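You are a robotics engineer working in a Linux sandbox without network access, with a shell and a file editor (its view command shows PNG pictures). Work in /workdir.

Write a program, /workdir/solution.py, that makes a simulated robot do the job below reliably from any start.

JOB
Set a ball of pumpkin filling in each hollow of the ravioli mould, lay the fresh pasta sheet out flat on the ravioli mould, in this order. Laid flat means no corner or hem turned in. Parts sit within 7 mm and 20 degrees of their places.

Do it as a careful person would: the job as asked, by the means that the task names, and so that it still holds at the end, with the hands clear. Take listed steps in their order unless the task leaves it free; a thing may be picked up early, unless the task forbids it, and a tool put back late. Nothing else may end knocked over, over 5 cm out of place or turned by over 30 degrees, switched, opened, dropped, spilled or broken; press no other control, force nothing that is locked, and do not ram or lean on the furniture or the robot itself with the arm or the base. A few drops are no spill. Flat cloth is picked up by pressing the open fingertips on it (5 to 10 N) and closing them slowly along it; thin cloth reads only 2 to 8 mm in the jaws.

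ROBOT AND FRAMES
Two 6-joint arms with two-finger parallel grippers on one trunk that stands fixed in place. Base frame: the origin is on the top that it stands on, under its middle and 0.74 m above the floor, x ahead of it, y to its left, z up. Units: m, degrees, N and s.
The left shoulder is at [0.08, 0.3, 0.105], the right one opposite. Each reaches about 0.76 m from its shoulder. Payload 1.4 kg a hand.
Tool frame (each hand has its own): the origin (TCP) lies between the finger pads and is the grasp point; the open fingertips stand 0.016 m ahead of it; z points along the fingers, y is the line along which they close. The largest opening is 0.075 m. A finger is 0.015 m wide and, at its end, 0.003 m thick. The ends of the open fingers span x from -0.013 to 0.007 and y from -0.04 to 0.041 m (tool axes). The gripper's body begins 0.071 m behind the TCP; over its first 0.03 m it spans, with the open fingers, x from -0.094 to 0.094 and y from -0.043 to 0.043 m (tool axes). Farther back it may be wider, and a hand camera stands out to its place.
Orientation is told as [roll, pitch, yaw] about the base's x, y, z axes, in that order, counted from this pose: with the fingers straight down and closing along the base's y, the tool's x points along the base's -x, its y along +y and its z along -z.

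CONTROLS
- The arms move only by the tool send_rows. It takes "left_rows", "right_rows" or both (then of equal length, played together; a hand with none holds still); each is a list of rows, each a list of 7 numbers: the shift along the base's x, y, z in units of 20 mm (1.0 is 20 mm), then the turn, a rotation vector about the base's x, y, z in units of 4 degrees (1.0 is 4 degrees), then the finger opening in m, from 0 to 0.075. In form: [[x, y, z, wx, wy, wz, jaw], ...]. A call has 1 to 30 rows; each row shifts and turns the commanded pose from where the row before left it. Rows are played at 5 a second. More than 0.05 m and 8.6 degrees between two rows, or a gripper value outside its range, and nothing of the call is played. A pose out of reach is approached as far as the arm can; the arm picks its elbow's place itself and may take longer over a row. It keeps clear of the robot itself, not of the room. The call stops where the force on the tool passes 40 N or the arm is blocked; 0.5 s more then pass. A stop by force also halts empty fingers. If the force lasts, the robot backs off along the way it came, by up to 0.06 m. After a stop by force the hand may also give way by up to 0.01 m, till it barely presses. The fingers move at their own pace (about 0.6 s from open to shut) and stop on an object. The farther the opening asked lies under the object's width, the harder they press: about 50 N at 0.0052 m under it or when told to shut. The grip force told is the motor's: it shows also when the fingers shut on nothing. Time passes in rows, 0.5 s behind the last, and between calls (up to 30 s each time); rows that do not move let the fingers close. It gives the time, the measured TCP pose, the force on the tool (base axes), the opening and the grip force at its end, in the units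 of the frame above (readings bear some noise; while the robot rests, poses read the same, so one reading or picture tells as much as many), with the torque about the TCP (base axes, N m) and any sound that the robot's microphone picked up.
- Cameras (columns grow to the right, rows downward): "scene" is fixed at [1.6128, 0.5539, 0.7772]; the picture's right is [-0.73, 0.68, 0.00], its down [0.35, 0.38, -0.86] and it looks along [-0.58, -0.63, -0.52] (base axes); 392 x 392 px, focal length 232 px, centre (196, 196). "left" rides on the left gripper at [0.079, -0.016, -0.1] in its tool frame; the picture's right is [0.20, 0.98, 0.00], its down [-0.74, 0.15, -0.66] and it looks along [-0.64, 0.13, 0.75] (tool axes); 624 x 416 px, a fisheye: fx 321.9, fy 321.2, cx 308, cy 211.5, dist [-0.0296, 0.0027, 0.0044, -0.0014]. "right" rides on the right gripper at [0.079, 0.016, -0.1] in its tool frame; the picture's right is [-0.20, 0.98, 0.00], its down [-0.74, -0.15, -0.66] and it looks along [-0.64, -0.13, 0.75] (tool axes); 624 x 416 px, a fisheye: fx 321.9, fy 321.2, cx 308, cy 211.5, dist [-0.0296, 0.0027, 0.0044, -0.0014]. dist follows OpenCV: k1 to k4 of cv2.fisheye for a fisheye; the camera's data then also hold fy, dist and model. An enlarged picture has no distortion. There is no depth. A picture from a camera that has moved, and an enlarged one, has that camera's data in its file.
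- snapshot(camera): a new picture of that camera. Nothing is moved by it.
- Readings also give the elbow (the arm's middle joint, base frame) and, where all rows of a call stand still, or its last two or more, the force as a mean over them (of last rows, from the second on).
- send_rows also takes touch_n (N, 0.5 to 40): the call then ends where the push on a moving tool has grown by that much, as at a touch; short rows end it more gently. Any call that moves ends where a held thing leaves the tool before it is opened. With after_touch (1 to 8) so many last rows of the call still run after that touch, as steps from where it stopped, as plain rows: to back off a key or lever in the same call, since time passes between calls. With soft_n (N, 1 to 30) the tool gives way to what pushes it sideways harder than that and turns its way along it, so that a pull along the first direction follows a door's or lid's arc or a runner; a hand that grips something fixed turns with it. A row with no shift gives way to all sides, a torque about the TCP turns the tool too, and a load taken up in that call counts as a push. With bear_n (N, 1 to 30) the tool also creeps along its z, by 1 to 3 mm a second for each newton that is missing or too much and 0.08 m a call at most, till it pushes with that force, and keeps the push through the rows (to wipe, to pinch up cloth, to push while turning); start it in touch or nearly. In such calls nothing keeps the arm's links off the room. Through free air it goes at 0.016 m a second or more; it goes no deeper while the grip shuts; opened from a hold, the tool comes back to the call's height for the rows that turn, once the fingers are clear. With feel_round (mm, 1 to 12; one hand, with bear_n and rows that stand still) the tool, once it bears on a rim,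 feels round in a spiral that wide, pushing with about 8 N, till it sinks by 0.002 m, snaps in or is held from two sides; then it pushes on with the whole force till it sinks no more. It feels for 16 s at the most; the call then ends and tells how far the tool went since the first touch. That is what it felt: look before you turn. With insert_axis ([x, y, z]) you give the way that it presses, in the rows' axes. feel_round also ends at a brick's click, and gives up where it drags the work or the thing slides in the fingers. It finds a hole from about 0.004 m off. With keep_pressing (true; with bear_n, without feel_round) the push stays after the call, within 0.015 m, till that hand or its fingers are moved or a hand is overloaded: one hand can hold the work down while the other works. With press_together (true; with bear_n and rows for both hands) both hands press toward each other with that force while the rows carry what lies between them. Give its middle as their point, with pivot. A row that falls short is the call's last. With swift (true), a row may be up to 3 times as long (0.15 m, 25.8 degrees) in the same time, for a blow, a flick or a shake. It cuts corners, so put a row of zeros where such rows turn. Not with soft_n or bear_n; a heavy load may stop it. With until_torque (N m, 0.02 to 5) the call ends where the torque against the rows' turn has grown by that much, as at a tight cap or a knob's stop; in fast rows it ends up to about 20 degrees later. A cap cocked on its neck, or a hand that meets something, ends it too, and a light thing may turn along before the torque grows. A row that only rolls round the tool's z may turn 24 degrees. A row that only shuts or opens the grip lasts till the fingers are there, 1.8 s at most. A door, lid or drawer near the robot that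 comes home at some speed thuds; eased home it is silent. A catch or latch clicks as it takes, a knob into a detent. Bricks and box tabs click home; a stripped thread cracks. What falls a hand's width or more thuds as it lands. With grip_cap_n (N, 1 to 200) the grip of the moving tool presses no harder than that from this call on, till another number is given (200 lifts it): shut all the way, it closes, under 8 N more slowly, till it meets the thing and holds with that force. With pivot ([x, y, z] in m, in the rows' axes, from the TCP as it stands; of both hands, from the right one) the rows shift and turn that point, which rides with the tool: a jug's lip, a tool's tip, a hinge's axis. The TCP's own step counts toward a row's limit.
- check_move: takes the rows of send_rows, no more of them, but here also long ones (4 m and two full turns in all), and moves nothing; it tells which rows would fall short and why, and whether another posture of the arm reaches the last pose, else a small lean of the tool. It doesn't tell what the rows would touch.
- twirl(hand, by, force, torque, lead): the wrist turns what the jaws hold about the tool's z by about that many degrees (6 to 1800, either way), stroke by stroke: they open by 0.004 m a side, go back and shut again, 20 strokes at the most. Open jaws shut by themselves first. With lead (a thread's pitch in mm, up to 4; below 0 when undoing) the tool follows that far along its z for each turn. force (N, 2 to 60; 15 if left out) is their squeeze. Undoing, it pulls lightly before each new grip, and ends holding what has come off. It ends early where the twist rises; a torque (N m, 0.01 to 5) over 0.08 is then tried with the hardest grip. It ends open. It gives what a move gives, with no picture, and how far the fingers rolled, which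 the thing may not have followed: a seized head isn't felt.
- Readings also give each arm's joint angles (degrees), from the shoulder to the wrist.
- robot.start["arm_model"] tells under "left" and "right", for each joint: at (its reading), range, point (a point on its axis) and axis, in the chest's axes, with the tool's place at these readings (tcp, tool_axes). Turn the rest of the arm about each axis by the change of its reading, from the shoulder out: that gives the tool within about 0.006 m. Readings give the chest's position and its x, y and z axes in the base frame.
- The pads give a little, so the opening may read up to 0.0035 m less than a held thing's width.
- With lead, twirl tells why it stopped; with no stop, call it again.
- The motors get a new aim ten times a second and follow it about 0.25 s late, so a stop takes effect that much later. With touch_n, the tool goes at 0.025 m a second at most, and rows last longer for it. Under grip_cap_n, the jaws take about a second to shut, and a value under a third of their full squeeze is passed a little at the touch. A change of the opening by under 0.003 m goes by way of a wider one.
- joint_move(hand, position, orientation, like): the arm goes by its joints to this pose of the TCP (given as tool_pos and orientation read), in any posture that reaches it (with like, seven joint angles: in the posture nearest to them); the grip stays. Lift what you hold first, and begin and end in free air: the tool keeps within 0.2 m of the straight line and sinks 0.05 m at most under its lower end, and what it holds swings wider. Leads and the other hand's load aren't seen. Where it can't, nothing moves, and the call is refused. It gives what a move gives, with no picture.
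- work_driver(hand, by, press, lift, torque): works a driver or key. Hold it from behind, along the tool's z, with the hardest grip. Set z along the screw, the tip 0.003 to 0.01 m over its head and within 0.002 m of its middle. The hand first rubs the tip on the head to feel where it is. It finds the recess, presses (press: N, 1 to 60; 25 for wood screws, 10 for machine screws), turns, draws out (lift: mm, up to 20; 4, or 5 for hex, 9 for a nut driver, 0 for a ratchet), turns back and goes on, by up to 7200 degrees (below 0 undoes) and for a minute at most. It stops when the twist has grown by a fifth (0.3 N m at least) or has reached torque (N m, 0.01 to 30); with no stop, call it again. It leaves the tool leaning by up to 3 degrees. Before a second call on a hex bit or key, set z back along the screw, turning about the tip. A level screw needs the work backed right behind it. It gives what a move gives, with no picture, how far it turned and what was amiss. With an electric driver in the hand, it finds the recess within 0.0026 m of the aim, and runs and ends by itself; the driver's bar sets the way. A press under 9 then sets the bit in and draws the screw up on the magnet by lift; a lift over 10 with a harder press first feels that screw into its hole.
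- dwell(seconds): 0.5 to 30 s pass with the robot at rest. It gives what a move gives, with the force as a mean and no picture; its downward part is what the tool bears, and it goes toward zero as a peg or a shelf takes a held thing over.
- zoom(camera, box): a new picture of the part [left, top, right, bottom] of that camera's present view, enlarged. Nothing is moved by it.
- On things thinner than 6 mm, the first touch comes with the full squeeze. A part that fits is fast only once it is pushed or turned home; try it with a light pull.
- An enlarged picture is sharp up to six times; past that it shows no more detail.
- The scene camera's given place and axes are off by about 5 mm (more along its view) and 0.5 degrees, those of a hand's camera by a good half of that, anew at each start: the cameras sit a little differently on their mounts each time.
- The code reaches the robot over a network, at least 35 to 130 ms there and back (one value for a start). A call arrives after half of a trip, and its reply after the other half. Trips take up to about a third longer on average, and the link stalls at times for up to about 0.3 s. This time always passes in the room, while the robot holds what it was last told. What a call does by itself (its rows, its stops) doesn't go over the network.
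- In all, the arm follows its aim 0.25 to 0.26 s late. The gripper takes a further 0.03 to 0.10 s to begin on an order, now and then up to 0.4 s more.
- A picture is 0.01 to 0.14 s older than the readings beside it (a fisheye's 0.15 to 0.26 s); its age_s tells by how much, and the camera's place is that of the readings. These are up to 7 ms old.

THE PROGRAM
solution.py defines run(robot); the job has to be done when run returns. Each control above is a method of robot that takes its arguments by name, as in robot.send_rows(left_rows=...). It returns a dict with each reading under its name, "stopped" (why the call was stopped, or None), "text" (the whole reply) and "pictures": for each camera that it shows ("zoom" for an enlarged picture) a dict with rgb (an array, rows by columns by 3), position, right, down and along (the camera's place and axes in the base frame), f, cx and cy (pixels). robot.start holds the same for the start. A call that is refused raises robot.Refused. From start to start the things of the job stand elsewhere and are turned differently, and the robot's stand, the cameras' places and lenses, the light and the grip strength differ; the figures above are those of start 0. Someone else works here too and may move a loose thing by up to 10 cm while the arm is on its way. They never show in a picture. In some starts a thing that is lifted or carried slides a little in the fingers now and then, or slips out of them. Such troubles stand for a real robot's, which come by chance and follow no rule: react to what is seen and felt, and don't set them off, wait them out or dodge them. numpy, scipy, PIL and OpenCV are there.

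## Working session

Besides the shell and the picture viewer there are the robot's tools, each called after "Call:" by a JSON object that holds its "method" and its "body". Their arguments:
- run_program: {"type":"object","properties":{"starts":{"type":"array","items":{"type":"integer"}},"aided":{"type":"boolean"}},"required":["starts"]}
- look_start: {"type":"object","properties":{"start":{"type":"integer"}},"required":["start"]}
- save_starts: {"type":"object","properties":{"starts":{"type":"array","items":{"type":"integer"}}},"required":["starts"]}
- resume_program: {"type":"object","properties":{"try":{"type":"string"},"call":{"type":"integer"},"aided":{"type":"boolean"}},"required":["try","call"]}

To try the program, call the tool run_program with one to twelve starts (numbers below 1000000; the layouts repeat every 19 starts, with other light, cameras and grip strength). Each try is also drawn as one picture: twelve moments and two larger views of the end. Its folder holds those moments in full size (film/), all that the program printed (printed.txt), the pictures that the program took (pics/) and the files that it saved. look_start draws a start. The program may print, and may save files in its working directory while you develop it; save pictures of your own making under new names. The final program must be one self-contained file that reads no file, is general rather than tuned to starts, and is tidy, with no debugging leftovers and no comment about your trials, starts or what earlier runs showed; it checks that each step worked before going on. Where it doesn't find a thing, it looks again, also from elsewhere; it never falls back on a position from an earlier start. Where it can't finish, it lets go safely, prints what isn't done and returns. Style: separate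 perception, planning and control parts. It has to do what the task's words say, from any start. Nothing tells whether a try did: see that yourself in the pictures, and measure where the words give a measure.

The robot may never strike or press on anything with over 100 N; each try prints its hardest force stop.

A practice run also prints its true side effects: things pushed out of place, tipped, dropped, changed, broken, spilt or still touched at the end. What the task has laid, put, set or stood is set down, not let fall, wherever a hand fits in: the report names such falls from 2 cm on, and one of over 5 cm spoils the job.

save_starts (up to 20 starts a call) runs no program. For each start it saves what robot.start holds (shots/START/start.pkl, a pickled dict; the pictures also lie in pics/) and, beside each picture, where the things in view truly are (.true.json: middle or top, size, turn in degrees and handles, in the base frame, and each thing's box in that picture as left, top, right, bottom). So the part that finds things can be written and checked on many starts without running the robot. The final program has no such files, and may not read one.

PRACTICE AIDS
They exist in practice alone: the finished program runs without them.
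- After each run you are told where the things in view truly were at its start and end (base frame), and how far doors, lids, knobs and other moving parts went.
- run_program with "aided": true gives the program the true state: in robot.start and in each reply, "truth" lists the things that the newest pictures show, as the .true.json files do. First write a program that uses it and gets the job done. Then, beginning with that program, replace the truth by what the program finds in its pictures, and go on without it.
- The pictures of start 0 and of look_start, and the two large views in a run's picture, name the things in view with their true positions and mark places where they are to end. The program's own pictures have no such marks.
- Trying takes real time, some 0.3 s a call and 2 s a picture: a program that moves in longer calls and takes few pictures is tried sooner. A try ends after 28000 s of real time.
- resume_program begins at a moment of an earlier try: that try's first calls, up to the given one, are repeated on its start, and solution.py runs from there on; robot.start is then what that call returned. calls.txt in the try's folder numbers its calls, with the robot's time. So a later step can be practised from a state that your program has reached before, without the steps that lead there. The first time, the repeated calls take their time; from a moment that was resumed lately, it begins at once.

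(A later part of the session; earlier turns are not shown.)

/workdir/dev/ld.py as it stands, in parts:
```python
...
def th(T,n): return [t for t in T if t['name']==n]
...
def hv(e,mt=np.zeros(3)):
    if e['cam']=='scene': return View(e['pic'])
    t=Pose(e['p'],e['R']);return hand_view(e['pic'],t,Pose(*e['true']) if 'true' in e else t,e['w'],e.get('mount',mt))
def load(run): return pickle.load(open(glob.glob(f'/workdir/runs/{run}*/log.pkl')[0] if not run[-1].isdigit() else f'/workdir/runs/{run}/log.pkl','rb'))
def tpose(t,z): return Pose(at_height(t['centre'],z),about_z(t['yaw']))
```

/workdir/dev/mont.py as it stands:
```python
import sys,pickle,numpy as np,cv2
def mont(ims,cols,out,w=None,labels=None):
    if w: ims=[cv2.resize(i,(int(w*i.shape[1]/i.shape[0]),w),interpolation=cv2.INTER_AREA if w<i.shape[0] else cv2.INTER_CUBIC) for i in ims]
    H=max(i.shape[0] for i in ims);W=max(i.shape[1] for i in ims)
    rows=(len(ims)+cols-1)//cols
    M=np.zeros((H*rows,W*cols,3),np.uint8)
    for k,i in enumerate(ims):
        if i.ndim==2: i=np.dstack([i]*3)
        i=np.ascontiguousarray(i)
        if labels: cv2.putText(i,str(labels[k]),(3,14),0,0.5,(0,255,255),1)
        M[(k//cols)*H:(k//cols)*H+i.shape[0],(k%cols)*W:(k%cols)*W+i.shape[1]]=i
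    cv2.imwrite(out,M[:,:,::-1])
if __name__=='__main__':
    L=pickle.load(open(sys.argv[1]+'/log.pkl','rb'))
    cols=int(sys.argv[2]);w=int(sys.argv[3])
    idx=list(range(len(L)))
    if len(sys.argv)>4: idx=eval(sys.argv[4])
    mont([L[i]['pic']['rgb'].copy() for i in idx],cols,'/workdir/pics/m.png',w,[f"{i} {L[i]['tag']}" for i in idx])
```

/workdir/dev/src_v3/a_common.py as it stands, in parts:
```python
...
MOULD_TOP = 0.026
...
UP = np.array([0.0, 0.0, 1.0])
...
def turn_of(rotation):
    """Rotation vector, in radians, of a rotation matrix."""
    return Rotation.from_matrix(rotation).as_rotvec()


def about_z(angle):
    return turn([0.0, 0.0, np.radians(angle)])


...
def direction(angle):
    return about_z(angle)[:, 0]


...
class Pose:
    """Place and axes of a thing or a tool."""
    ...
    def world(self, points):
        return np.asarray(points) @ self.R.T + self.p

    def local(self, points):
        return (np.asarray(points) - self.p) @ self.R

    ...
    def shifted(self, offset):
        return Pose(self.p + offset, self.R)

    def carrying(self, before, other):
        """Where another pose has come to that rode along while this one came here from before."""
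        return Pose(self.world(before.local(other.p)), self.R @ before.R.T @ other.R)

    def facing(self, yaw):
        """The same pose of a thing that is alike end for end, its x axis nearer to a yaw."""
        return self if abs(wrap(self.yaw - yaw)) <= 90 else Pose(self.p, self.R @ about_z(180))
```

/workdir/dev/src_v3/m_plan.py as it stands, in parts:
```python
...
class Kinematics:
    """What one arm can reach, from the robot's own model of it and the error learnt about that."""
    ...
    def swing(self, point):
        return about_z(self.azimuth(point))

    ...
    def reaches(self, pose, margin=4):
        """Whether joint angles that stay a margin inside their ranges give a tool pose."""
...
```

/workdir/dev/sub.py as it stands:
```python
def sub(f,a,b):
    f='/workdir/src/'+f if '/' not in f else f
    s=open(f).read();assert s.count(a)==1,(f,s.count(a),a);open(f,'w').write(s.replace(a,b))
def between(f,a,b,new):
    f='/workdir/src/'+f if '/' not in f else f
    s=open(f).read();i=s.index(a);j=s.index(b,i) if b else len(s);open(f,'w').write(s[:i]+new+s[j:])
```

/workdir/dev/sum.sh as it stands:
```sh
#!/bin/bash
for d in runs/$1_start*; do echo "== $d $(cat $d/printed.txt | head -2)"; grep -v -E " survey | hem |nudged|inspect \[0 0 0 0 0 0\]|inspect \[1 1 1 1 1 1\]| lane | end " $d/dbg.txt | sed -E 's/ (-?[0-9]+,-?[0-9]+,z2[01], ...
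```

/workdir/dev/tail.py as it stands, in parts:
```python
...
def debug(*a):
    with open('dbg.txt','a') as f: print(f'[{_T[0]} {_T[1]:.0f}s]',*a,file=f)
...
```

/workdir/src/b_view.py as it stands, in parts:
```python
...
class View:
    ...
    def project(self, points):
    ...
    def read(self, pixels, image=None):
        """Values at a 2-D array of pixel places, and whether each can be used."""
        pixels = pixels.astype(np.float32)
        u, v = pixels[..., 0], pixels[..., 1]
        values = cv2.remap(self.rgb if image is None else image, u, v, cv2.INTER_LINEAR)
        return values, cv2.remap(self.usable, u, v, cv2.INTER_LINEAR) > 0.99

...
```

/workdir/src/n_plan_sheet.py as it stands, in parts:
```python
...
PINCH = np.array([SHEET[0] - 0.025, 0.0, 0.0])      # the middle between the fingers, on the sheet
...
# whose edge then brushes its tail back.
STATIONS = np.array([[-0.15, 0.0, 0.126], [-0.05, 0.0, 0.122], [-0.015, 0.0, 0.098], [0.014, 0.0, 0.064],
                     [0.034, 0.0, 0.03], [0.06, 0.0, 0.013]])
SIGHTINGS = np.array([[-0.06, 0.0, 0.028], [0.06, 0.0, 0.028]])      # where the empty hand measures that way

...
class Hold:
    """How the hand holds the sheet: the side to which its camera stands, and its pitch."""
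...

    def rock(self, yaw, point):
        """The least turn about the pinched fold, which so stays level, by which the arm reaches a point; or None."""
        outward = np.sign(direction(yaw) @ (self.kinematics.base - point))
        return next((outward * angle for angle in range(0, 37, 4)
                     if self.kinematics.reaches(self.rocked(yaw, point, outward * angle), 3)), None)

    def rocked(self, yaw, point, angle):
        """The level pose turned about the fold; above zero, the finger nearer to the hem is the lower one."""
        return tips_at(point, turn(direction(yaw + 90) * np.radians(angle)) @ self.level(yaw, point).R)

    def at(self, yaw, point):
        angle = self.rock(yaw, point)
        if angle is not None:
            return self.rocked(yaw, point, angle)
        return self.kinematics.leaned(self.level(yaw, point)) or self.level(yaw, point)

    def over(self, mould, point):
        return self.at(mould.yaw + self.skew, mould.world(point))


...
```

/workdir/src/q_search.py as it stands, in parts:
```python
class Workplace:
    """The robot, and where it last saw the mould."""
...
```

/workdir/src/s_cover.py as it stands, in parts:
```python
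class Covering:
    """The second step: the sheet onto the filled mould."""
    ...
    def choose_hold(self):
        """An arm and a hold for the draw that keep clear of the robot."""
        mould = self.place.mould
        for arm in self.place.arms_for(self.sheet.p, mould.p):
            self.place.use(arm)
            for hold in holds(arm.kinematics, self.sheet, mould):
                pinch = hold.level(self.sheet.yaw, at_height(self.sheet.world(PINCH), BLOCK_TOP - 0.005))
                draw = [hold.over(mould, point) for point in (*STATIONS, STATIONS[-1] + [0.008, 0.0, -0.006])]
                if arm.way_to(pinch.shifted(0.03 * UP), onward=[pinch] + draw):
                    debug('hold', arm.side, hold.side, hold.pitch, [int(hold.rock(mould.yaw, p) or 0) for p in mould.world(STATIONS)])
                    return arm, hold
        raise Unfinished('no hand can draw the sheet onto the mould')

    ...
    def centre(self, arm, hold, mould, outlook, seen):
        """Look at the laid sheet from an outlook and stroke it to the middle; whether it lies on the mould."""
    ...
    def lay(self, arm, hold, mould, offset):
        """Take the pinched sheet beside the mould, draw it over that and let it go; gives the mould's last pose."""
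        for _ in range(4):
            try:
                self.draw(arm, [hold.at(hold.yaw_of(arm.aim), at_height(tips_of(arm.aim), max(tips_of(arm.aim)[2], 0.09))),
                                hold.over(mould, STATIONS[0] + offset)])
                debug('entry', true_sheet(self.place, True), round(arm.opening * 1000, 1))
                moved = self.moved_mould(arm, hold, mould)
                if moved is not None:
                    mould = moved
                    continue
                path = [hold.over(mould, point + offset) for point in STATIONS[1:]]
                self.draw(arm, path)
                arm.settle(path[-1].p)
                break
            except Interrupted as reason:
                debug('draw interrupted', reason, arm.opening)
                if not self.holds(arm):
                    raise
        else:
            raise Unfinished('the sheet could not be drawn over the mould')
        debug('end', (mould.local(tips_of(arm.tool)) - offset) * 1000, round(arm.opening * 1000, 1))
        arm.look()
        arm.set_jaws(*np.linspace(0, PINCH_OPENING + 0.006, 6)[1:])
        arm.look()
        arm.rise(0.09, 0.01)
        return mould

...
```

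```bash
cd /workdir; cat > dev/mkxl.py <<'EOF'
# experiment that starts after the pinch (resume at the 'pinched' call) or at the first 'laid' look of any of the runs: mkxl.py RUNS
exec(open('/workdir/dev/ld.py').read())
import re
k=Kinematics(pickle.load(open('shots/0/start.pkl','rb'))['arm_model']['left'],np.array([0,0,0.105]))
nums=lambda s:[float(x) for x in re.findall(r'-?\d+\.?\d*',s)]
out=[]
for run in sys.argv[1:]:
    L=load(run);d=open(f'runs/{run}/dbg.txt').read()
    e=[e for e in L if e.get('extra') and e['extra'][0]=='reference'][-1]
    err=np.array([e['true'][0]-e['p'],turn_of(e['true'][1]@e['R'].T)])@k.swing(e['p'])
    ln=nums(re.findall(r'lane (.*)',d)[-1]);h=re.findall(r'hold left (-?\d) (-?\d+)',d)[-1];g=nums(re.findall(r'touch (.*)',d)[-1])
    c=int(re.findall(r'\[(\d+) \d+s\] pinched',d)[-1]);p=[x for x in L if x['tag'].startswith(f'c{c} ')][0]['p']
    l=[x for x in L if x.get('extra') and x['extra'][0]=='laid']
    base=dict(err=err.tolist(),mount=e['mount'].tolist(),seen=[a.tolist() for a in e['extra'][1]],outlook=[a.tolist() for a in e['true']],lane=ln,hold=[int(x) for x in h],g=g[1]/1000)
    out.append(dict(base,p=p.tolist(),stage='pinched'))
    if l: out.append(dict(base,p=l[0]['p'].tolist(),stage='laid'))
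    print(run,'pinched at call',c,'laid at',l and l[0]['tag'])
open('dev/xl.py','w').write(f'''_S={out}
def experiment(robot):
    s=min(_S,key=lambda s:np.linalg.norm(np.array(s['p'])-robot.start['left_tool_pos']))
    place=Workplace(robot);arm=place.active=place.arms[0];arm.kinematics.error=np.array(s['err']);arm.mount_errors=[np.array(s['mount'])]*15;arm.pose_errors=[arm.kinematics.error]*2
    seen=place.mould=Pose(*map(np.array,s['seen']));outlook=Pose(*map(np.array,s['outlook']));outlook=outlook.shifted(0.008*UP);ln=s['lane'];arm.jaw=0.0
    c=Covering(place);hold=Hold(arm.kinematics,*s['hold'],ln[4]);now=mould=Pose(np.array(ln[:3])/1000,about_z(ln[3]))
    try:
        if s['stage']=='pinched':
            arm._sent=arm._read.shifted(0.005*UP)
            now=c.lay(arm,hold,mould,np.array([s['g']-PINCH[0],0,0]))
        else: arm._sent=arm._read.shifted(0.008*UP)
        c.centre(arm, hold, now, *(now.carrying(mould, pose) for pose in (outlook, seen)))
    except (Unfinished, Interrupted) as reason: print('Not done:', reason)
''')
EOF
python3 dev/mkxl.py 030_start{2,4,6,7,8,10} 029_start5
cat > /tmp/e.py <<'EOF'
exec(open('dev/sub.py').read())
sub('n_plan_sheet.py','''STATIONS = np.array([[-0.15, 0.0, 0.126], [-0.05, 0.0, 0.122], [-0.015, 0.0, 0.098], [0.014, 0.0, 0.064],
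                     [0.034, 0.0, 0.03], [0.06, 0.0, 0.013]])''','''STATIONS = np.array([[-0.15, 0.0, 0.126], [-0.05, 0.0, 0.122], [-0.01, 0.0, 0.098], [0.022, 0.0, 0.072],
                     [0.043, 0.0, 0.05], [0.054, 0.0, 0.03], [0.06, 0.0, 0.013]])''')
EOF
python3 /tmp/e.py; dev/build.sh dev/xl.py
```

```text
030_start2 pinched at call 209 laid at c224 258s
030_start4 pinched at call 210 laid at c226 236s
030_start6 pinched at call 232 laid at c246 296s
030_start7 pinched at call 214 laid at c228 241s
030_start8 pinched at call 214 laid at c229 219s
030_start10 pinched at call 199 laid at c213 249s
029_start5 pinched at call 221 laid at c236 278s
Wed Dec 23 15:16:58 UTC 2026
```

Call:
{"method": "resume_program", "body": {"try": "030_start4", "call": 210, "aided": true}}

```text
start 4: the program ran to its end; ended at 301 s after 82 calls; force stops 0; side effects: none; picture: runs/031_start4/film.png
truly, at the start (base frame, m): ravioli mould middle [0.391, 0.091, 0.013], turned 53.0 degrees; pumpkin filling ball middle [0.254, -0.114, 0.018], turned -119.0 degrees; fresh pasta sheet middle [0.597, 0.287, 0.025], its own corners [[0.572, 0.177, 0.009], [0.704, 0.313, 0.001], [0.617, 0.396, 0.029], [0.487, 0.266, 0.029]], 99% lying open; ravioli mould top [0.391, 0.091, 0.026], turned 53.0 degrees; pasta board middle [0.569, 0.286, 0.014], turned 49.0 degrees; white platter middle [0.18, -0.133, 0.006], turned 43.0 degrees
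truly, at the end (base frame, m): ravioli mould middle [0.391, 0.09, 0.013], turned 53.0 degrees; fresh pasta sheet middle [0.396, 0.092, 0.032], its own corners [[0.403, -0.023, 0.023], [0.499, 0.14, 0.024], [0.386, 0.202, 0.026], [0.31, 0.053, 0.022]], 100% lying open; ravioli mould top [0.391, 0.09, 0.026], turned 53.0 degrees; pasta board middle [0.569, 0.286, 0.014], turned 49.0 degrees; white platter middle [0.18, -0.133, 0.006], turned 43.0 degrees
```

Call:
{"method": "resume_program", "body": {"try": "030_start8", "call": 214, "aided": true}}

```text
start 8: the program ran to its end; ended at 222 s after 20 calls; force stops 0; side effects: none; picture: runs/032_start8/film.png
truly, at the start (base frame, m): ravioli mould middle [0.403, 0.08, 0.013], turned 42.0 degrees; pumpkin filling ball middle [0.156, -0.21, 0.018], turned 50.0 degrees; pumpkin filling ball middle [0.203, -0.158, 0.018], turned 2.0 degrees; pumpkin filling ball middle [0.253, -0.114, 0.018], turned -118.0 degrees; pumpkin filling ball middle [0.107, -0.153, 0.018], turned -51.0 degrees; pumpkin filling ball middle [0.15, -0.107, 0.018], turned -173.0 degrees; pumpkin filling ball middle [0.2, -0.063, 0.018], turned 42.0 degrees; fresh pasta sheet middle [0.596, 0.287, 0.019], its own corners [[0.571, 0.176, 0.001], [0.706, 0.31, 0.001], [0.619, 0.395, 0.029], [0.488, 0.265, 0.029]], 96% lying open; ravioli mould top [0.403, 0.08, 0.026], turned 42.0 degrees; pasta board middle [0.553, 0.316, 0.014], turned 57.0 degrees; white platter middle [0.179, -0.134, 0.006], turned 44.0 degrees
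truly, at the end (base frame, m): ravioli mould middle [0.403, 0.08, 0.013], turned 42.0 degrees; fresh pasta sheet middle [0.401, 0.08, 0.032], its own corners [[0.381, -0.032, 0.027], [0.512, 0.103, 0.027], [0.416, 0.188, 0.025], [0.299, 0.06, 0.027]], 97% lying open; ravioli mould top [0.403, 0.08, 0.026], turned 42.0 degrees; pasta board middle [0.554, 0.316, 0.014], turned 57.0 degrees; white platter middle [0.179, -0.134, 0.006], turned 44.0 degrees
```

```bash
cd /workdir; dev/sum.sh 031; dev/sum.sh 032; sed -i "s/k=\[i for i,e in enumerate(L) if e.get('extra') and e\['extra'\]\[0\]=='touch'\]\[-1\]/k=([-1]+[i for i,e in enumerate(L) if e.get('extra') and e['extra'][0]=='touch'])[-1]/" dev/seq.py; cat > dev/seq.py <<'EOF'
exec(open('/workdir/dev/ld.py').read())
ims=[];labs=[]
for r in sys.argv[1:]:
    L=[e for e in load(r) if e['cam']!='scene'];l=[i for i,e in enumerate(L) if e.get('extra') and e['extra'][0]=='laid']
    for i in [l[0]-3,l[0]-2,l[0]-1,l[0],l[-1]]: ims.append(L[i]['pic']['rgb'][0:300,112:512].copy());labs.append(f'{r} {L[i]["tag"]}')
mont(ims,5,'pics/m.png',240,labs)
EOF
python3 dev/seq.py 031_start4 032_start8
```

```text
== runs/031_start4 
[2 218s] entry TRUE [-170,7,54] [[-104,53,115],[-230,74,3],[-230,-56,-4],[-105,-25,98]] 0.62 top 0.152 2.1
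[3 218s] mould at entry [-1.4 0.2 0. ] 0.0
[17 236s] laid [-7.9 -2.4] 3 57 TRUE [-8,1,5] [[82,71,0],[-105,58,-2],[-93,-70,0],[79,-43,-6]] 1.0 top 0.038 
[23 244s] nudge [70.1 0. 0. ] [7.9 0. 0. ] [71.9 -0. 3. ]
[32 252s] laid [-6.8 -2.5] 4 68 TRUE [-6,2,6] [[83,75,-1],[-105,56,-2],[-89,-71,0],[78,-45,-5]] 1.0 top 0.039 
[39 260s] nudge [71.2 0. 0. ] [6.8 0. 0. ] [72.5 -0.3 2.5]
[48 268s] laid [-5.8 -2.4] 4 71 TRUE [-6,1,5] [[83,75,-2],[-106,56,-2],[-89,-72,0],[76,-43,-8]] 1.0 top 0.037 
[55 277s] nudge [72.2 0. 0. ] [5.8 0. 0. ] [73.2 -0.2 2.4]
[63 284s] laid [-5.9 -1.4] 4 76 TRUE [-5,2,6] [[82,76,-2],[-106,56,-2],[-88,-71,0],[79,-43,-4]] 1.0 top 0.039 
[70 292s] nudge [72.1 0. 0. ] [5.9 0. 0. ] [74.8 -0.4 2.6]
[79 300s] laid [-3.9 -1.3] 4 60 TRUE [-5,3,6] [[83,78,-3],[-105,56,-2],[-86,-71,0],[78,-42,-4]] 1.0 top 0.04 
== runs/032_start8 
[2 202s] entry TRUE [-157,2,61] [[-110,64,106],[-171,66,-25],[-229,-42,7],[-122,-56,112]] 0.45 top 0.155 2.5
[3 202s] mould at entry [-8.5 1.3 0. ] -0.1
[17 221s] laid [ 0.3 -4. ] 4 28 TRUE [1,-1,6] [[91,69,1],[-96,56,1],[-82,-72,-1],[91,-55,1]] 0.97 top 0.044 -0,-1,z21,t0 -1,0,z21,t0 -1,-0,z21,t0
```

View /workdir/pics/m.png

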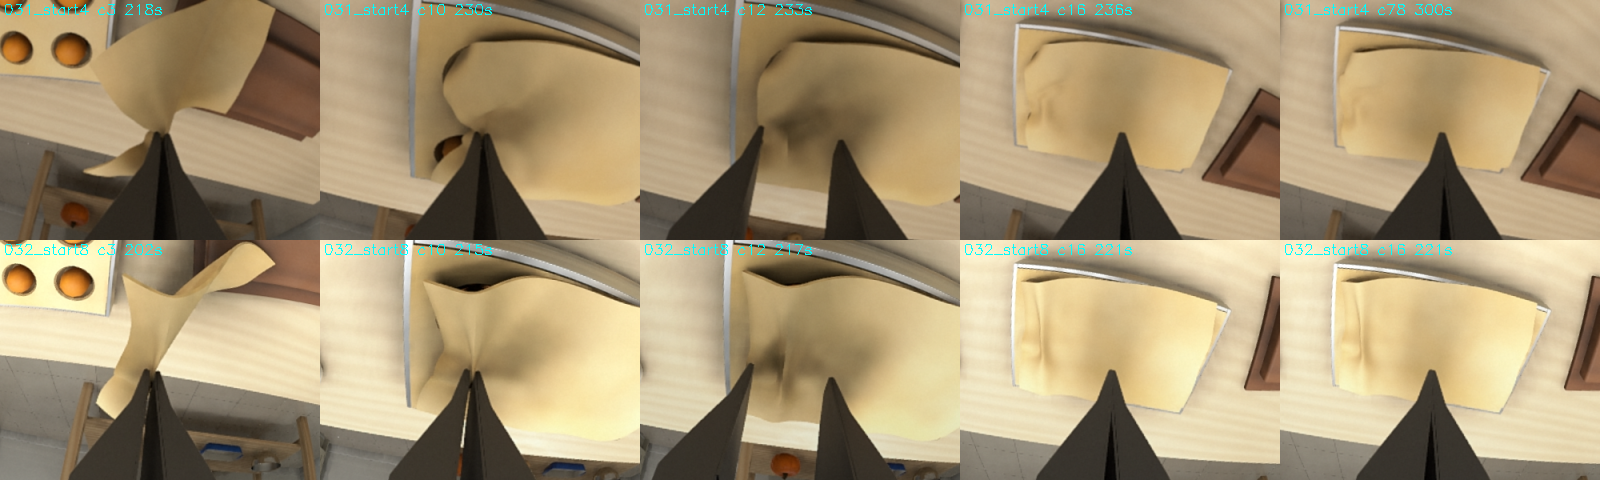

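```bash
cd /workdir; cat > /tmp/e.py <<'EOF'
exec(open('dev/sub.py').read())
sub('n_plan_sheet.py','''SIGHTINGS =''','''HEAD_LIFTS = (0, 15, 28, 28, 28, 24, 12)      # tilts there that keep the hem's corners off the balls
SIGHTINGS =''')
between('n_plan_sheet.py','    def rock(self','    def rocked(','''    def rock(self, yaw, point, wanted=0):
        """The turn about the pinched fold, nearest to the one wanted, by which the arm reaches a point; or None."""
        outward = np.sign(direction(yaw) @ (self.kinematics.base - point))
        angles = sorted({wanted, *range(min(wanted, 0), 0, 4), *(outward * np.arange(0, 37, 4))},
                        key=lambda angle: abs(angle - wanted))
        return next((angle for angle in angles if self.kinematics.reaches(self.rocked(yaw, point, angle), 3)), None)

''')
sub('n_plan_sheet.py','''    def at(self, yaw, point):
        angle = self.rock(yaw, point)
''','''    def at(self, yaw, point, lift=0):
        angle = self.rock(yaw, point, -lift)
''')
sub('n_plan_sheet.py','''    def over(self, mould, point):
        return self.at(mould.yaw + self.skew, mould.world(point))
''','''    def over(self, mould, point, lift=0):
        return self.at(mould.yaw + self.skew, mould.world(point), lift)

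    def stations(self, mould, offset=0.0):
        return [self.over(mould, point + offset, lift) for point, lift in zip(STATIONS, HEAD_LIFTS)]
''')
sub('s_cover.py','''                path = [hold.over(mould, point + offset) for point in STATIONS[1:]]
''','''                path = hold.stations(mould, offset)[1:]
                debug('rocks', [int(hold.rock(mould.yaw + hold.skew, mould.world(p), -l) or 0) for p, l in zip(STATIONS, HEAD_LIFTS)])
''')
sub('s_cover.py','''draw = [hold.over(mould, point) for point in (*STATIONS, STATIONS[-1] + [0.008, 0.0, -0.006])]''','''draw = hold.stations(mould) + [hold.over(mould, STATIONS[-1] + [0.008, 0.0, -0.006])]''')
EOF
python3 /tmp/e.py; dev/build.sh dev/xl.py
```

```text
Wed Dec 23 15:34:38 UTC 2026
```

Call:
{"method": "resume_program", "body": {"try": "030_start4", "call": 210, "aided": true}}

```text
start 4: the program ran to its end; ended at 272 s after 53 calls; force stops 0; side effects: none; picture: runs/033_start4/film.png
truly, at the start (base frame, m): ravioli mould middle [0.391, 0.091, 0.013], turned 53.0 degrees; pumpkin filling ball middle [0.254, -0.114, 0.018], turned -119.0 degrees; fresh pasta sheet middle [0.597, 0.287, 0.025], its own corners [[0.572, 0.177, 0.009], [0.704, 0.313, 0.001], [0.617, 0.396, 0.029], [0.487, 0.266, 0.029]], 99% lying open; ravioli mould top [0.391, 0.091, 0.026], turned 53.0 degrees; pasta board middle [0.569, 0.286, 0.014], turned 49.0 degrees; white platter middle [0.18, -0.133, 0.006], turned 43.0 degrees
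truly, at the end (base frame, m): ravioli mould middle [0.391, 0.09, 0.013], turned 53.0 degrees; fresh pasta sheet middle [0.394, 0.092, 0.031], its own corners [[0.399, -0.022, 0.025], [0.498, 0.14, 0.025], [0.386, 0.203, 0.025], [0.312, 0.053, 0.013]], 100% lying open; ravioli mould top [0.391, 0.09, 0.026], turned 53.0 degrees; pasta board middle [0.569, 0.286, 0.014], turned 49.0 degrees; white platter middle [0.18, -0.133, 0.006], turned 43.0 degrees
```

Call:
{"method": "resume_program", "body": {"try": "030_start8", "call": 214, "aided": true}}

```text
start 8: the program ran to its end; ended at 221 s after 19 calls; force stops 0; side effects: none; picture: runs/034_start8/film.png
truly, at the start (base frame, m): ravioli mould middle [0.403, 0.08, 0.013], turned 42.0 degrees; pumpkin filling ball middle [0.156, -0.21, 0.018], turned 50.0 degrees; pumpkin filling ball middle [0.203, -0.158, 0.018], turned 2.0 degrees; pumpkin filling ball middle [0.253, -0.114, 0.018], turned -118.0 degrees; pumpkin filling ball middle [0.107, -0.153, 0.018], turned -51.0 degrees; pumpkin filling ball middle [0.15, -0.107, 0.018], turned -173.0 degrees; pumpkin filling ball middle [0.2, -0.063, 0.018], turned 42.0 degrees; fresh pasta sheet middle [0.596, 0.287, 0.019], its own corners [[0.571, 0.176, 0.001], [0.706, 0.31, 0.001], [0.619, 0.395, 0.029], [0.488, 0.265, 0.029]], 96% lying open; ravioli mould top [0.403, 0.08, 0.026], turned 42.0 degrees; pasta board middle [0.553, 0.316, 0.014], turned 57.0 degrees; white platter middle [0.179, -0.134, 0.006], turned 44.0 degrees
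truly, at the end (base frame, m): ravioli mould middle [0.403, 0.08, 0.013], turned 42.0 degrees; fresh pasta sheet middle [0.4, 0.077, 0.032], its own corners [[0.379, -0.034, 0.027], [0.511, 0.099, 0.028], [0.417, 0.185, 0.026], [0.297, 0.056, 0.027]], 99% lying open; ravioli mould top [0.403, 0.08, 0.026], turned 42.0 degrees; pasta board middle [0.554, 0.316, 0.014], turned 57.0 degrees; white platter middle [0.179, -0.134, 0.006], turned 44.0 degrees
```

```bash
cd /workdir; dev/sum.sh 033; dev/sum.sh 034; grep " end " runs/03[34]*/dbg.txt; python3 dev/seq.py 033_start4 034_start8
```

```text
== runs/033_start4 
[2 218s] entry TRUE [-168,6,53] [[-102,50,113],[-229,73,3],[-232,-56,-4],[-104,-27,96]] 0.62 top 0.15 2.1
[3 218s] mould at entry [-1.4 0.1 0. ] -0.0
[3 218s] rocks [0, -15, -28, -28, -28, -24, -12]
[16 236s] laid [-7.9 -2.3] 2 0 TRUE [-7,1,5] [[83,70,0],[-105,59,-2],[-92,-68,0],[80,-48,-8]] 0.99 top 0.042 
[23 244s] nudge [70.1 0. 0. ] [7.9 0. 0. ] [72.2 -1.3 2.6]
[33 253s] laid [-7.8 -2.6] 4 3 TRUE [-8,0,5] [[80,73,0],[-107,56,-3],[-93,-71,0],[80,-49,-8]] 1.0 top 0.04 
[40 262s] nudge [70.2 0. 0. ] [7.8 0. 0. ] [71.5 -2.3 2.3]
[50 271s] laid [-3.8 -3.3] 4 11 TRUE [-3,1,5] [[85,74,-1],[-104,55,-1],[-87,-72,-1],[77,-41,-13]] 1.0 top 0.037 
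== runs/034_start8 
[2 202s] entry TRUE [-157,2,59] [[-110,64,104],[-173,66,-25],[-228,-45,6],[-121,-57,111]] 0.45 top 0.154 2.5
[3 202s] mould at entry [-6.8 -0.2 0. ] -0.2
[3 202s] rocks [0, -15, -28, -28, -28, -24, -12]
[16 220s] laid [ 0.1 -2. ] 2 20 TRUE [4,0,6] [[94,69,1],[-93,58,2],[-81,-69,0],[95,-53,1]] 0.99 top 0.042 -0,-1,z21,t0 -1,0,z21,t0 -1,-0,z21,t0
runs/033_start4/dbg.txt:[8 229s] end [60.2  0.2 12.8] 2.1
runs/034_start8/dbg.txt:[8 214s] end [60.1 -0.5 12.6] 2.5
```

View /workdir/pics/m.png

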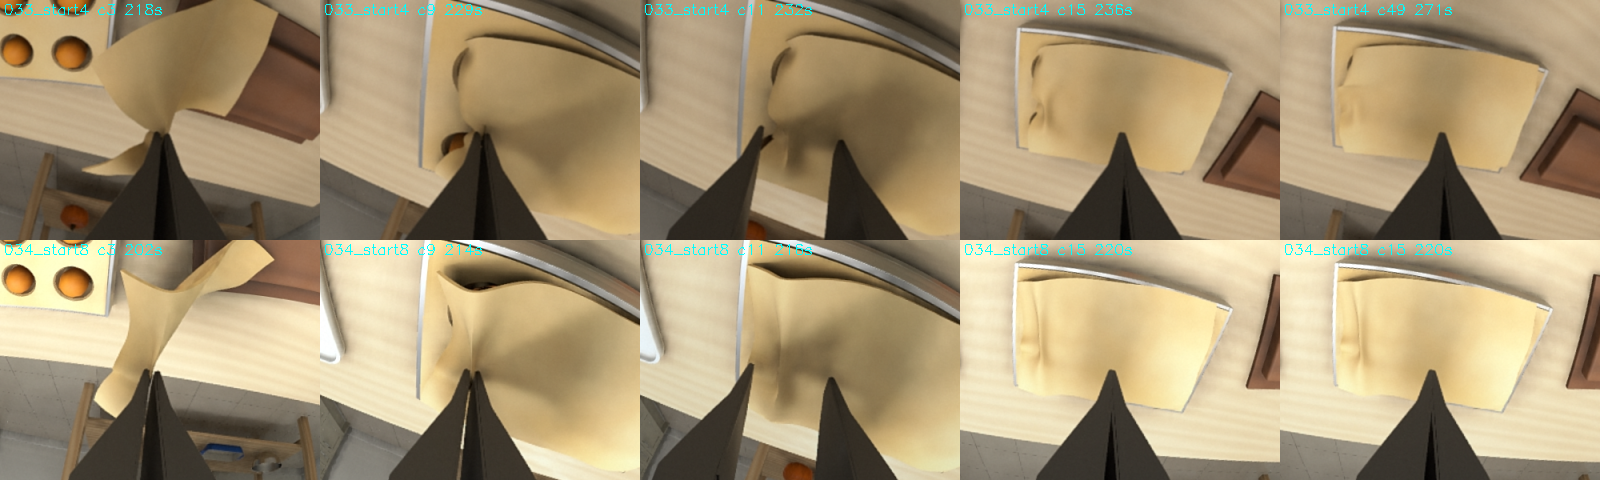

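```bash
cd /workdir; cat > dev/touch.py <<'EOF'
exec(open('/workdir/dev/ld.py').read())
ims=[];labs=[];im2=[]
for r in sys.argv[1:]:
    L=[e for e in load(r) if e['cam']!='scene'];k=[i for i,e in enumerate(L) if e.get('extra') and e['extra'][0]=='touch'][-1]
    ims.append(L[k]['pic']['rgb'][70:230,202:422].copy());labs.append(r);im2.append(L[k+1]['pic']['rgb'][70:230,202:422].copy())
n=len(ims);o=[];l=[]
for a in range(0,n,4):
    pad=[ims[0]*0]*(4-len(ims[a:a+4]));o+=ims[a:a+4]+pad+im2[a:a+4]+pad;l+=(labs[a:a+4]+['']*len(pad))*2
mont(o,4,'pics/m.png',290,l)
EOF
python3 dev/touch.py 030_start4 030_start8 029_start5 030_start6 030_start2 030_start7 030_start10
```

```text
(no output)
```

View /workdir/pics/m.png

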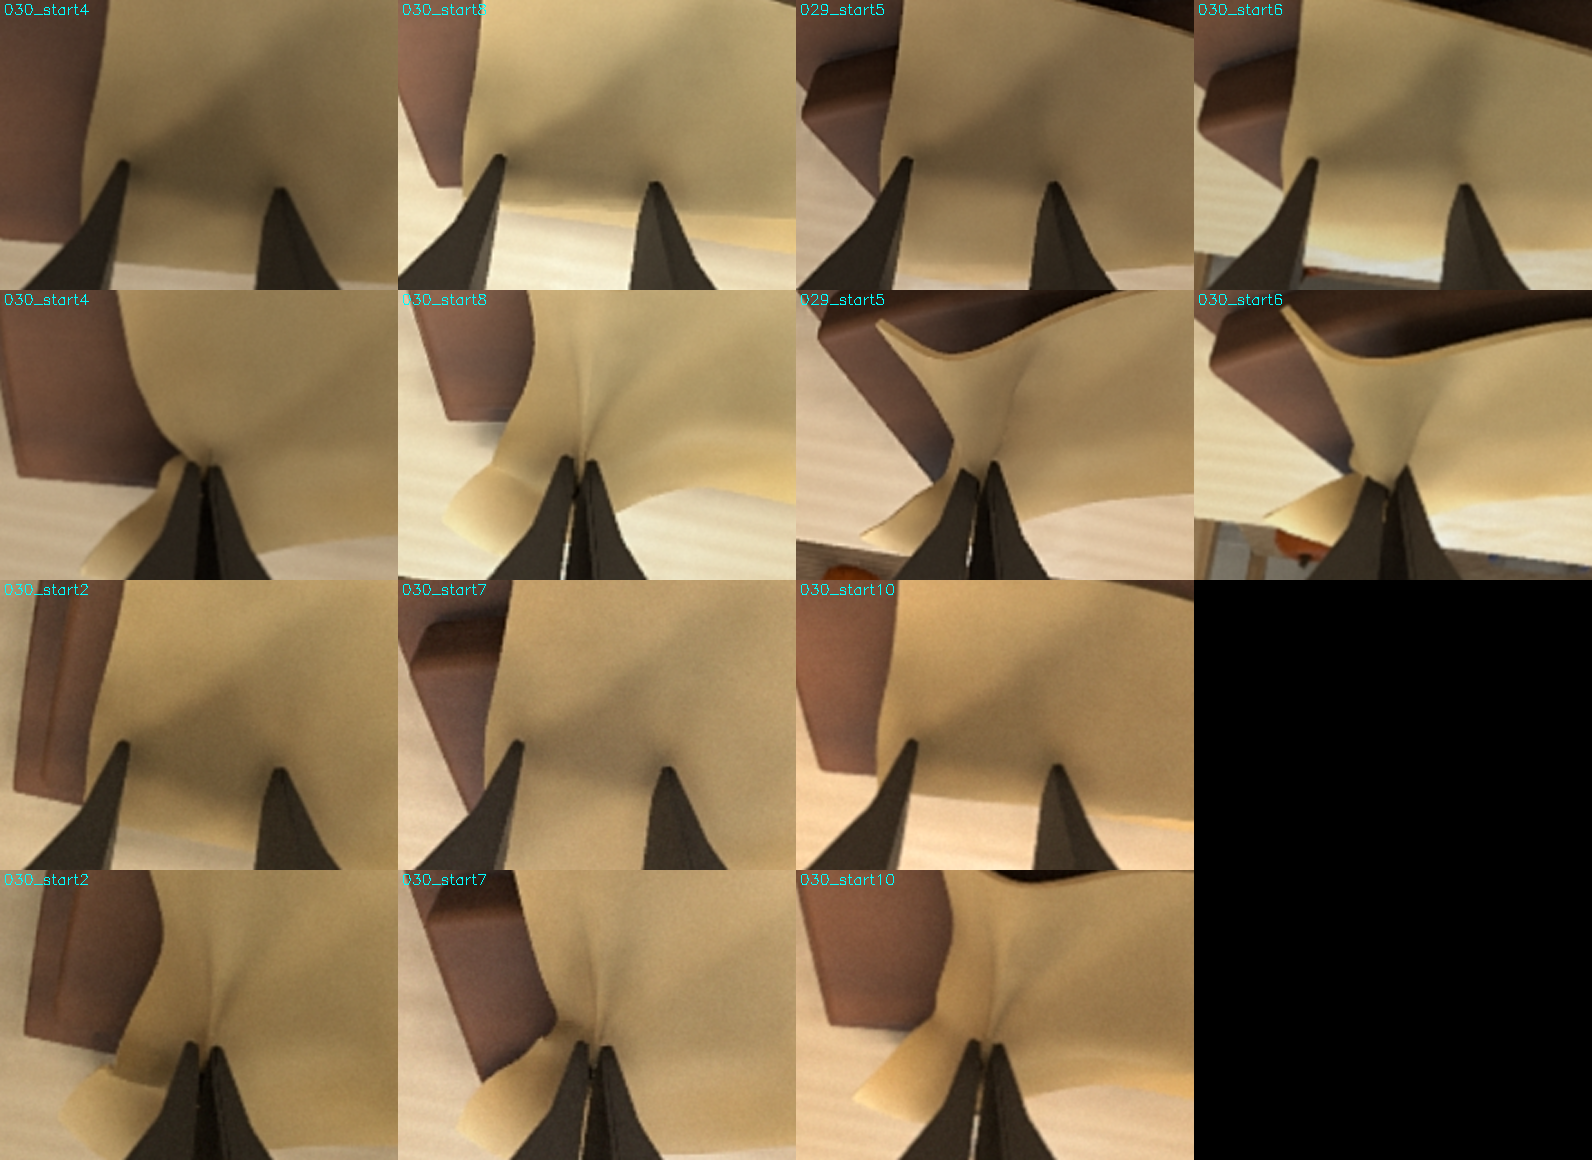

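```bash
cd /workdir; cat dev/t5.py; python3 dev/t5.py 030_start{2,6,7,10} 029_start5 034_start8 033_start4
```

```text
exec(open('/workdir/dev/ld.py').read())
ims=[];labs=[]
for run in [a for a in sys.argv[1:] if a[0]!='-']:
    L=load(run)
    for i,e in enumerate(L):
        T=e['truth'] or []
        for t in th(T,'ravioli mould'):
            if 'centre' in t: TM=tpose(t,MOULD_TOP)
        x=e.get('extra')
        if not x or x[0]!='laid': continue
        m=Pose(*x[1]);v=hv(e);S=th(T,'fresh pasta sheet');t0=time.time();s,amiss=sheet_on_mould(v,m);dt=time.time()-t0;tr=''
        if S:
            tm=TM.facing(m.yaw);C=tm.local(np.array(S[0]['own_corners']));tr=f"true {tm.local(np.array(S[0]['centre']))[:2]*1000} {wrap(heading(C[0]+C[3]-C[1]-C[2]),180):.0f} {S[0]['lies_open']} {S[0]['top_z']}"
        print(run,i,'est',s.p[:2]*1000,round(s.yaw),round(amiss*1e6),tr)
        im=e['pic']['rgb'].copy();O=s.world(rectangle_outline(LAID,0.008)[0]);draw(im,v,m.world(O+hem_height(O)[:,None]*UP))
        c=((cover_map(v,m,0.001)[1]+1)*127).astype(np.uint8)[70:330,70:330][::-1]
        ims.append(np.hstack([im[:260,120:500],np.dstack([c]*3)]));labs.append(f'{run} {i}')
mont(ims[:12],3 if len(ims)>4 else 2,'pics/m.png',220,labs)
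030_start2 47 est [ 0. -1.] 0 0 true [2.3 2. ] 2 0.98 0.043
030_start6 51 est [  0.5 -11. ] 8 69 true [ 1.  -6.3] 11 0.97 0.044
030_start6 53 est [0. 0.] -1 12 true [-5.9  5.4] 6 0.99 0.041
030_start7 50 est [ 0. -1.] 1 1 true [-0.3  1.4] 3 0.98 0.044
030_start10 44 est [ 1.1 -4. ] 2 6 true [-0.7 -0.7] 4 0.98 0.043
029_start5 45 est [-2.2 -6.3] 7 7 true [-2.1 -2.3] 8 0.96 0.045
029_start5 47 est [-3.9 -2.3] 4 8 true [-4.6  2. ] 6 0.97 0.045
034_start8 4 est [ 0.1 -2. ] 2 20 true [4.2 0.2] 4 0.99 0.042
033_start4 4 est [-7.9 -2.3] 2 0 true [-7.  1.] 5 0.99 0.042
033_start4 6 est [-7.8 -2.6] 4 3 true [-7.8  0.4] 6 1.0 0.04
033_start4 8 est [-3.8 -3.3] 4 11 true [-3.4  1.2] 8 1.0 0.037
```

View /workdir/pics/m.png

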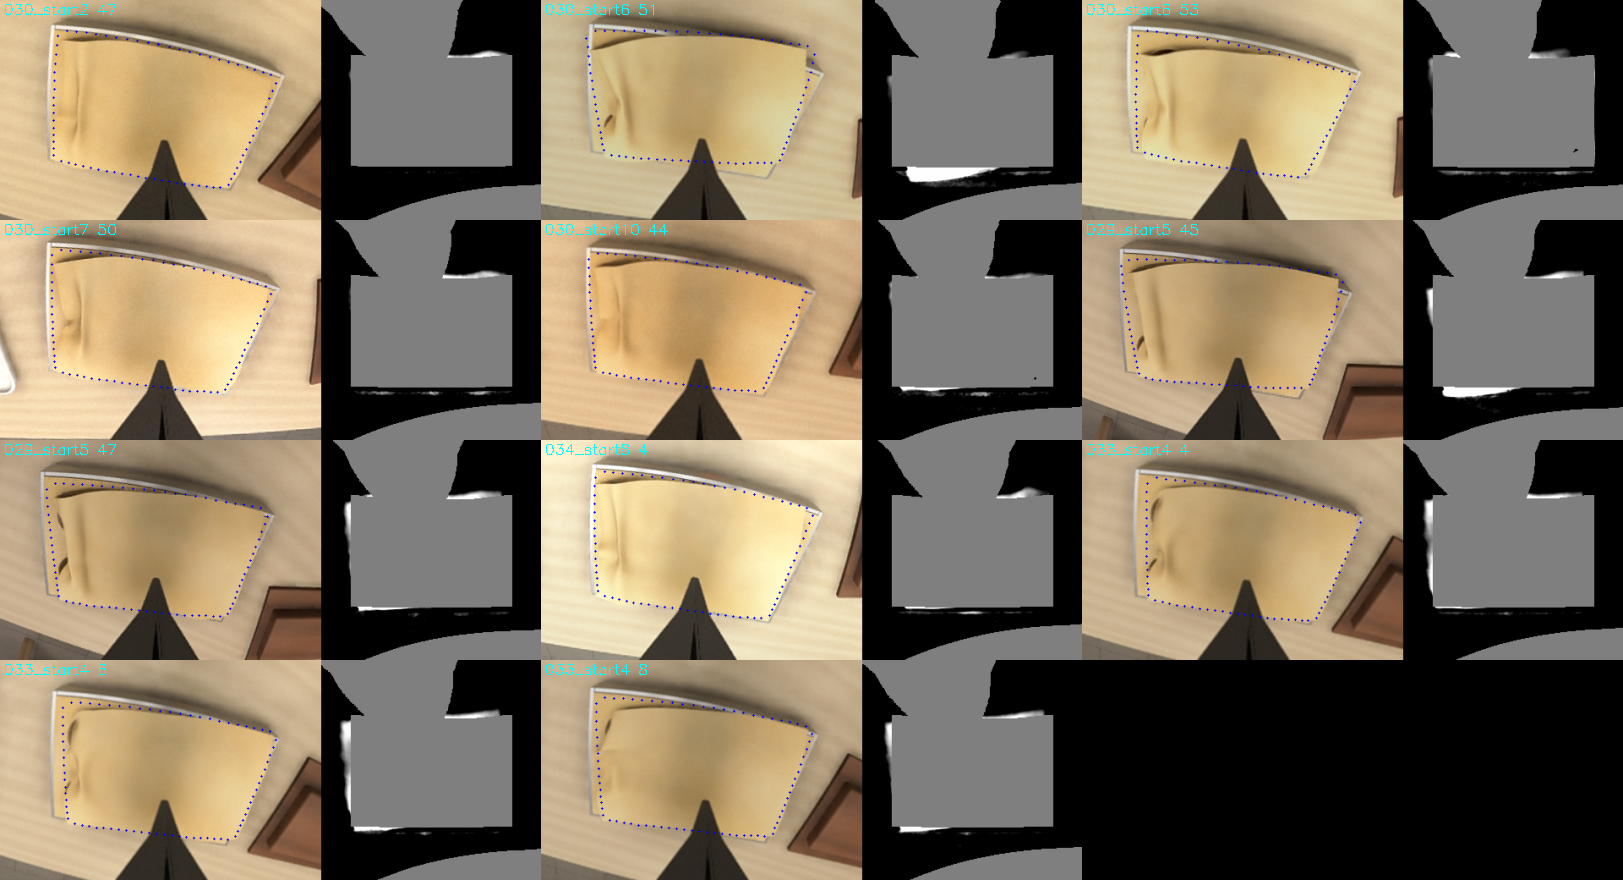

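```bash
cd /workdir; cat > dev/t9.py <<'EOF'
exec(open('/workdir/dev/ld.py').read())
def laid_set(runs):
    for run in runs:
        TM=None
        for i,e in enumerate(load(run)):
            T=e['truth'] or []
            for t in th(T,'ravioli mould'):
                if 'centre' in t: TM=tpose(t,MOULD_TOP)
            x=e.get('extra')
            if not x or x[0]!='laid': continue
            m=Pose(*x[1]);S=th(T,'fresh pasta sheet')
            if not S or TM is None: continue
            tm=TM.facing(m.yaw)
            yield f'{run} {i}',hv(e),m,tm.local(np.array(S[0]['centre'])),tm.local(np.array(S[0]['own_corners']))
if __name__=='__main__':
    ims=[];labs=[]
    for name,v,m,c,C in laid_set(sys.argv[1:]):
        xs=np.arange(-0.12,0.12,0.0005);ys=np.arange(-0.09,0.09,0.0005)
        P=np.dstack([*np.meshgrid(xs,ys),np.full((len(ys),len(xs)),0.002)])
        col,seen=v.read(v.project(m.world(P)));g=np.log(col[...,:2].sum(-1)+10)
        h=g-cv2.GaussianBlur(g,(0,0),8)
        im=np.dstack([np.clip(128+h*1200,0,255).astype(np.uint8)]*3)
        for q in C: cv2.circle(im,(int((q[0]+0.12)/0.0005),int((q[1]+0.09)/0.0005)),3,(255,0,0),-1)
        ims.append(im);labs.append(name)
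    mont(ims[:9],3,'pics/m.png',None,labs)
EOF
python3 dev/t9.py 030_start{2,6,7,10} 029_start5 034_start8 033_start4
```

```text
(no output)
```

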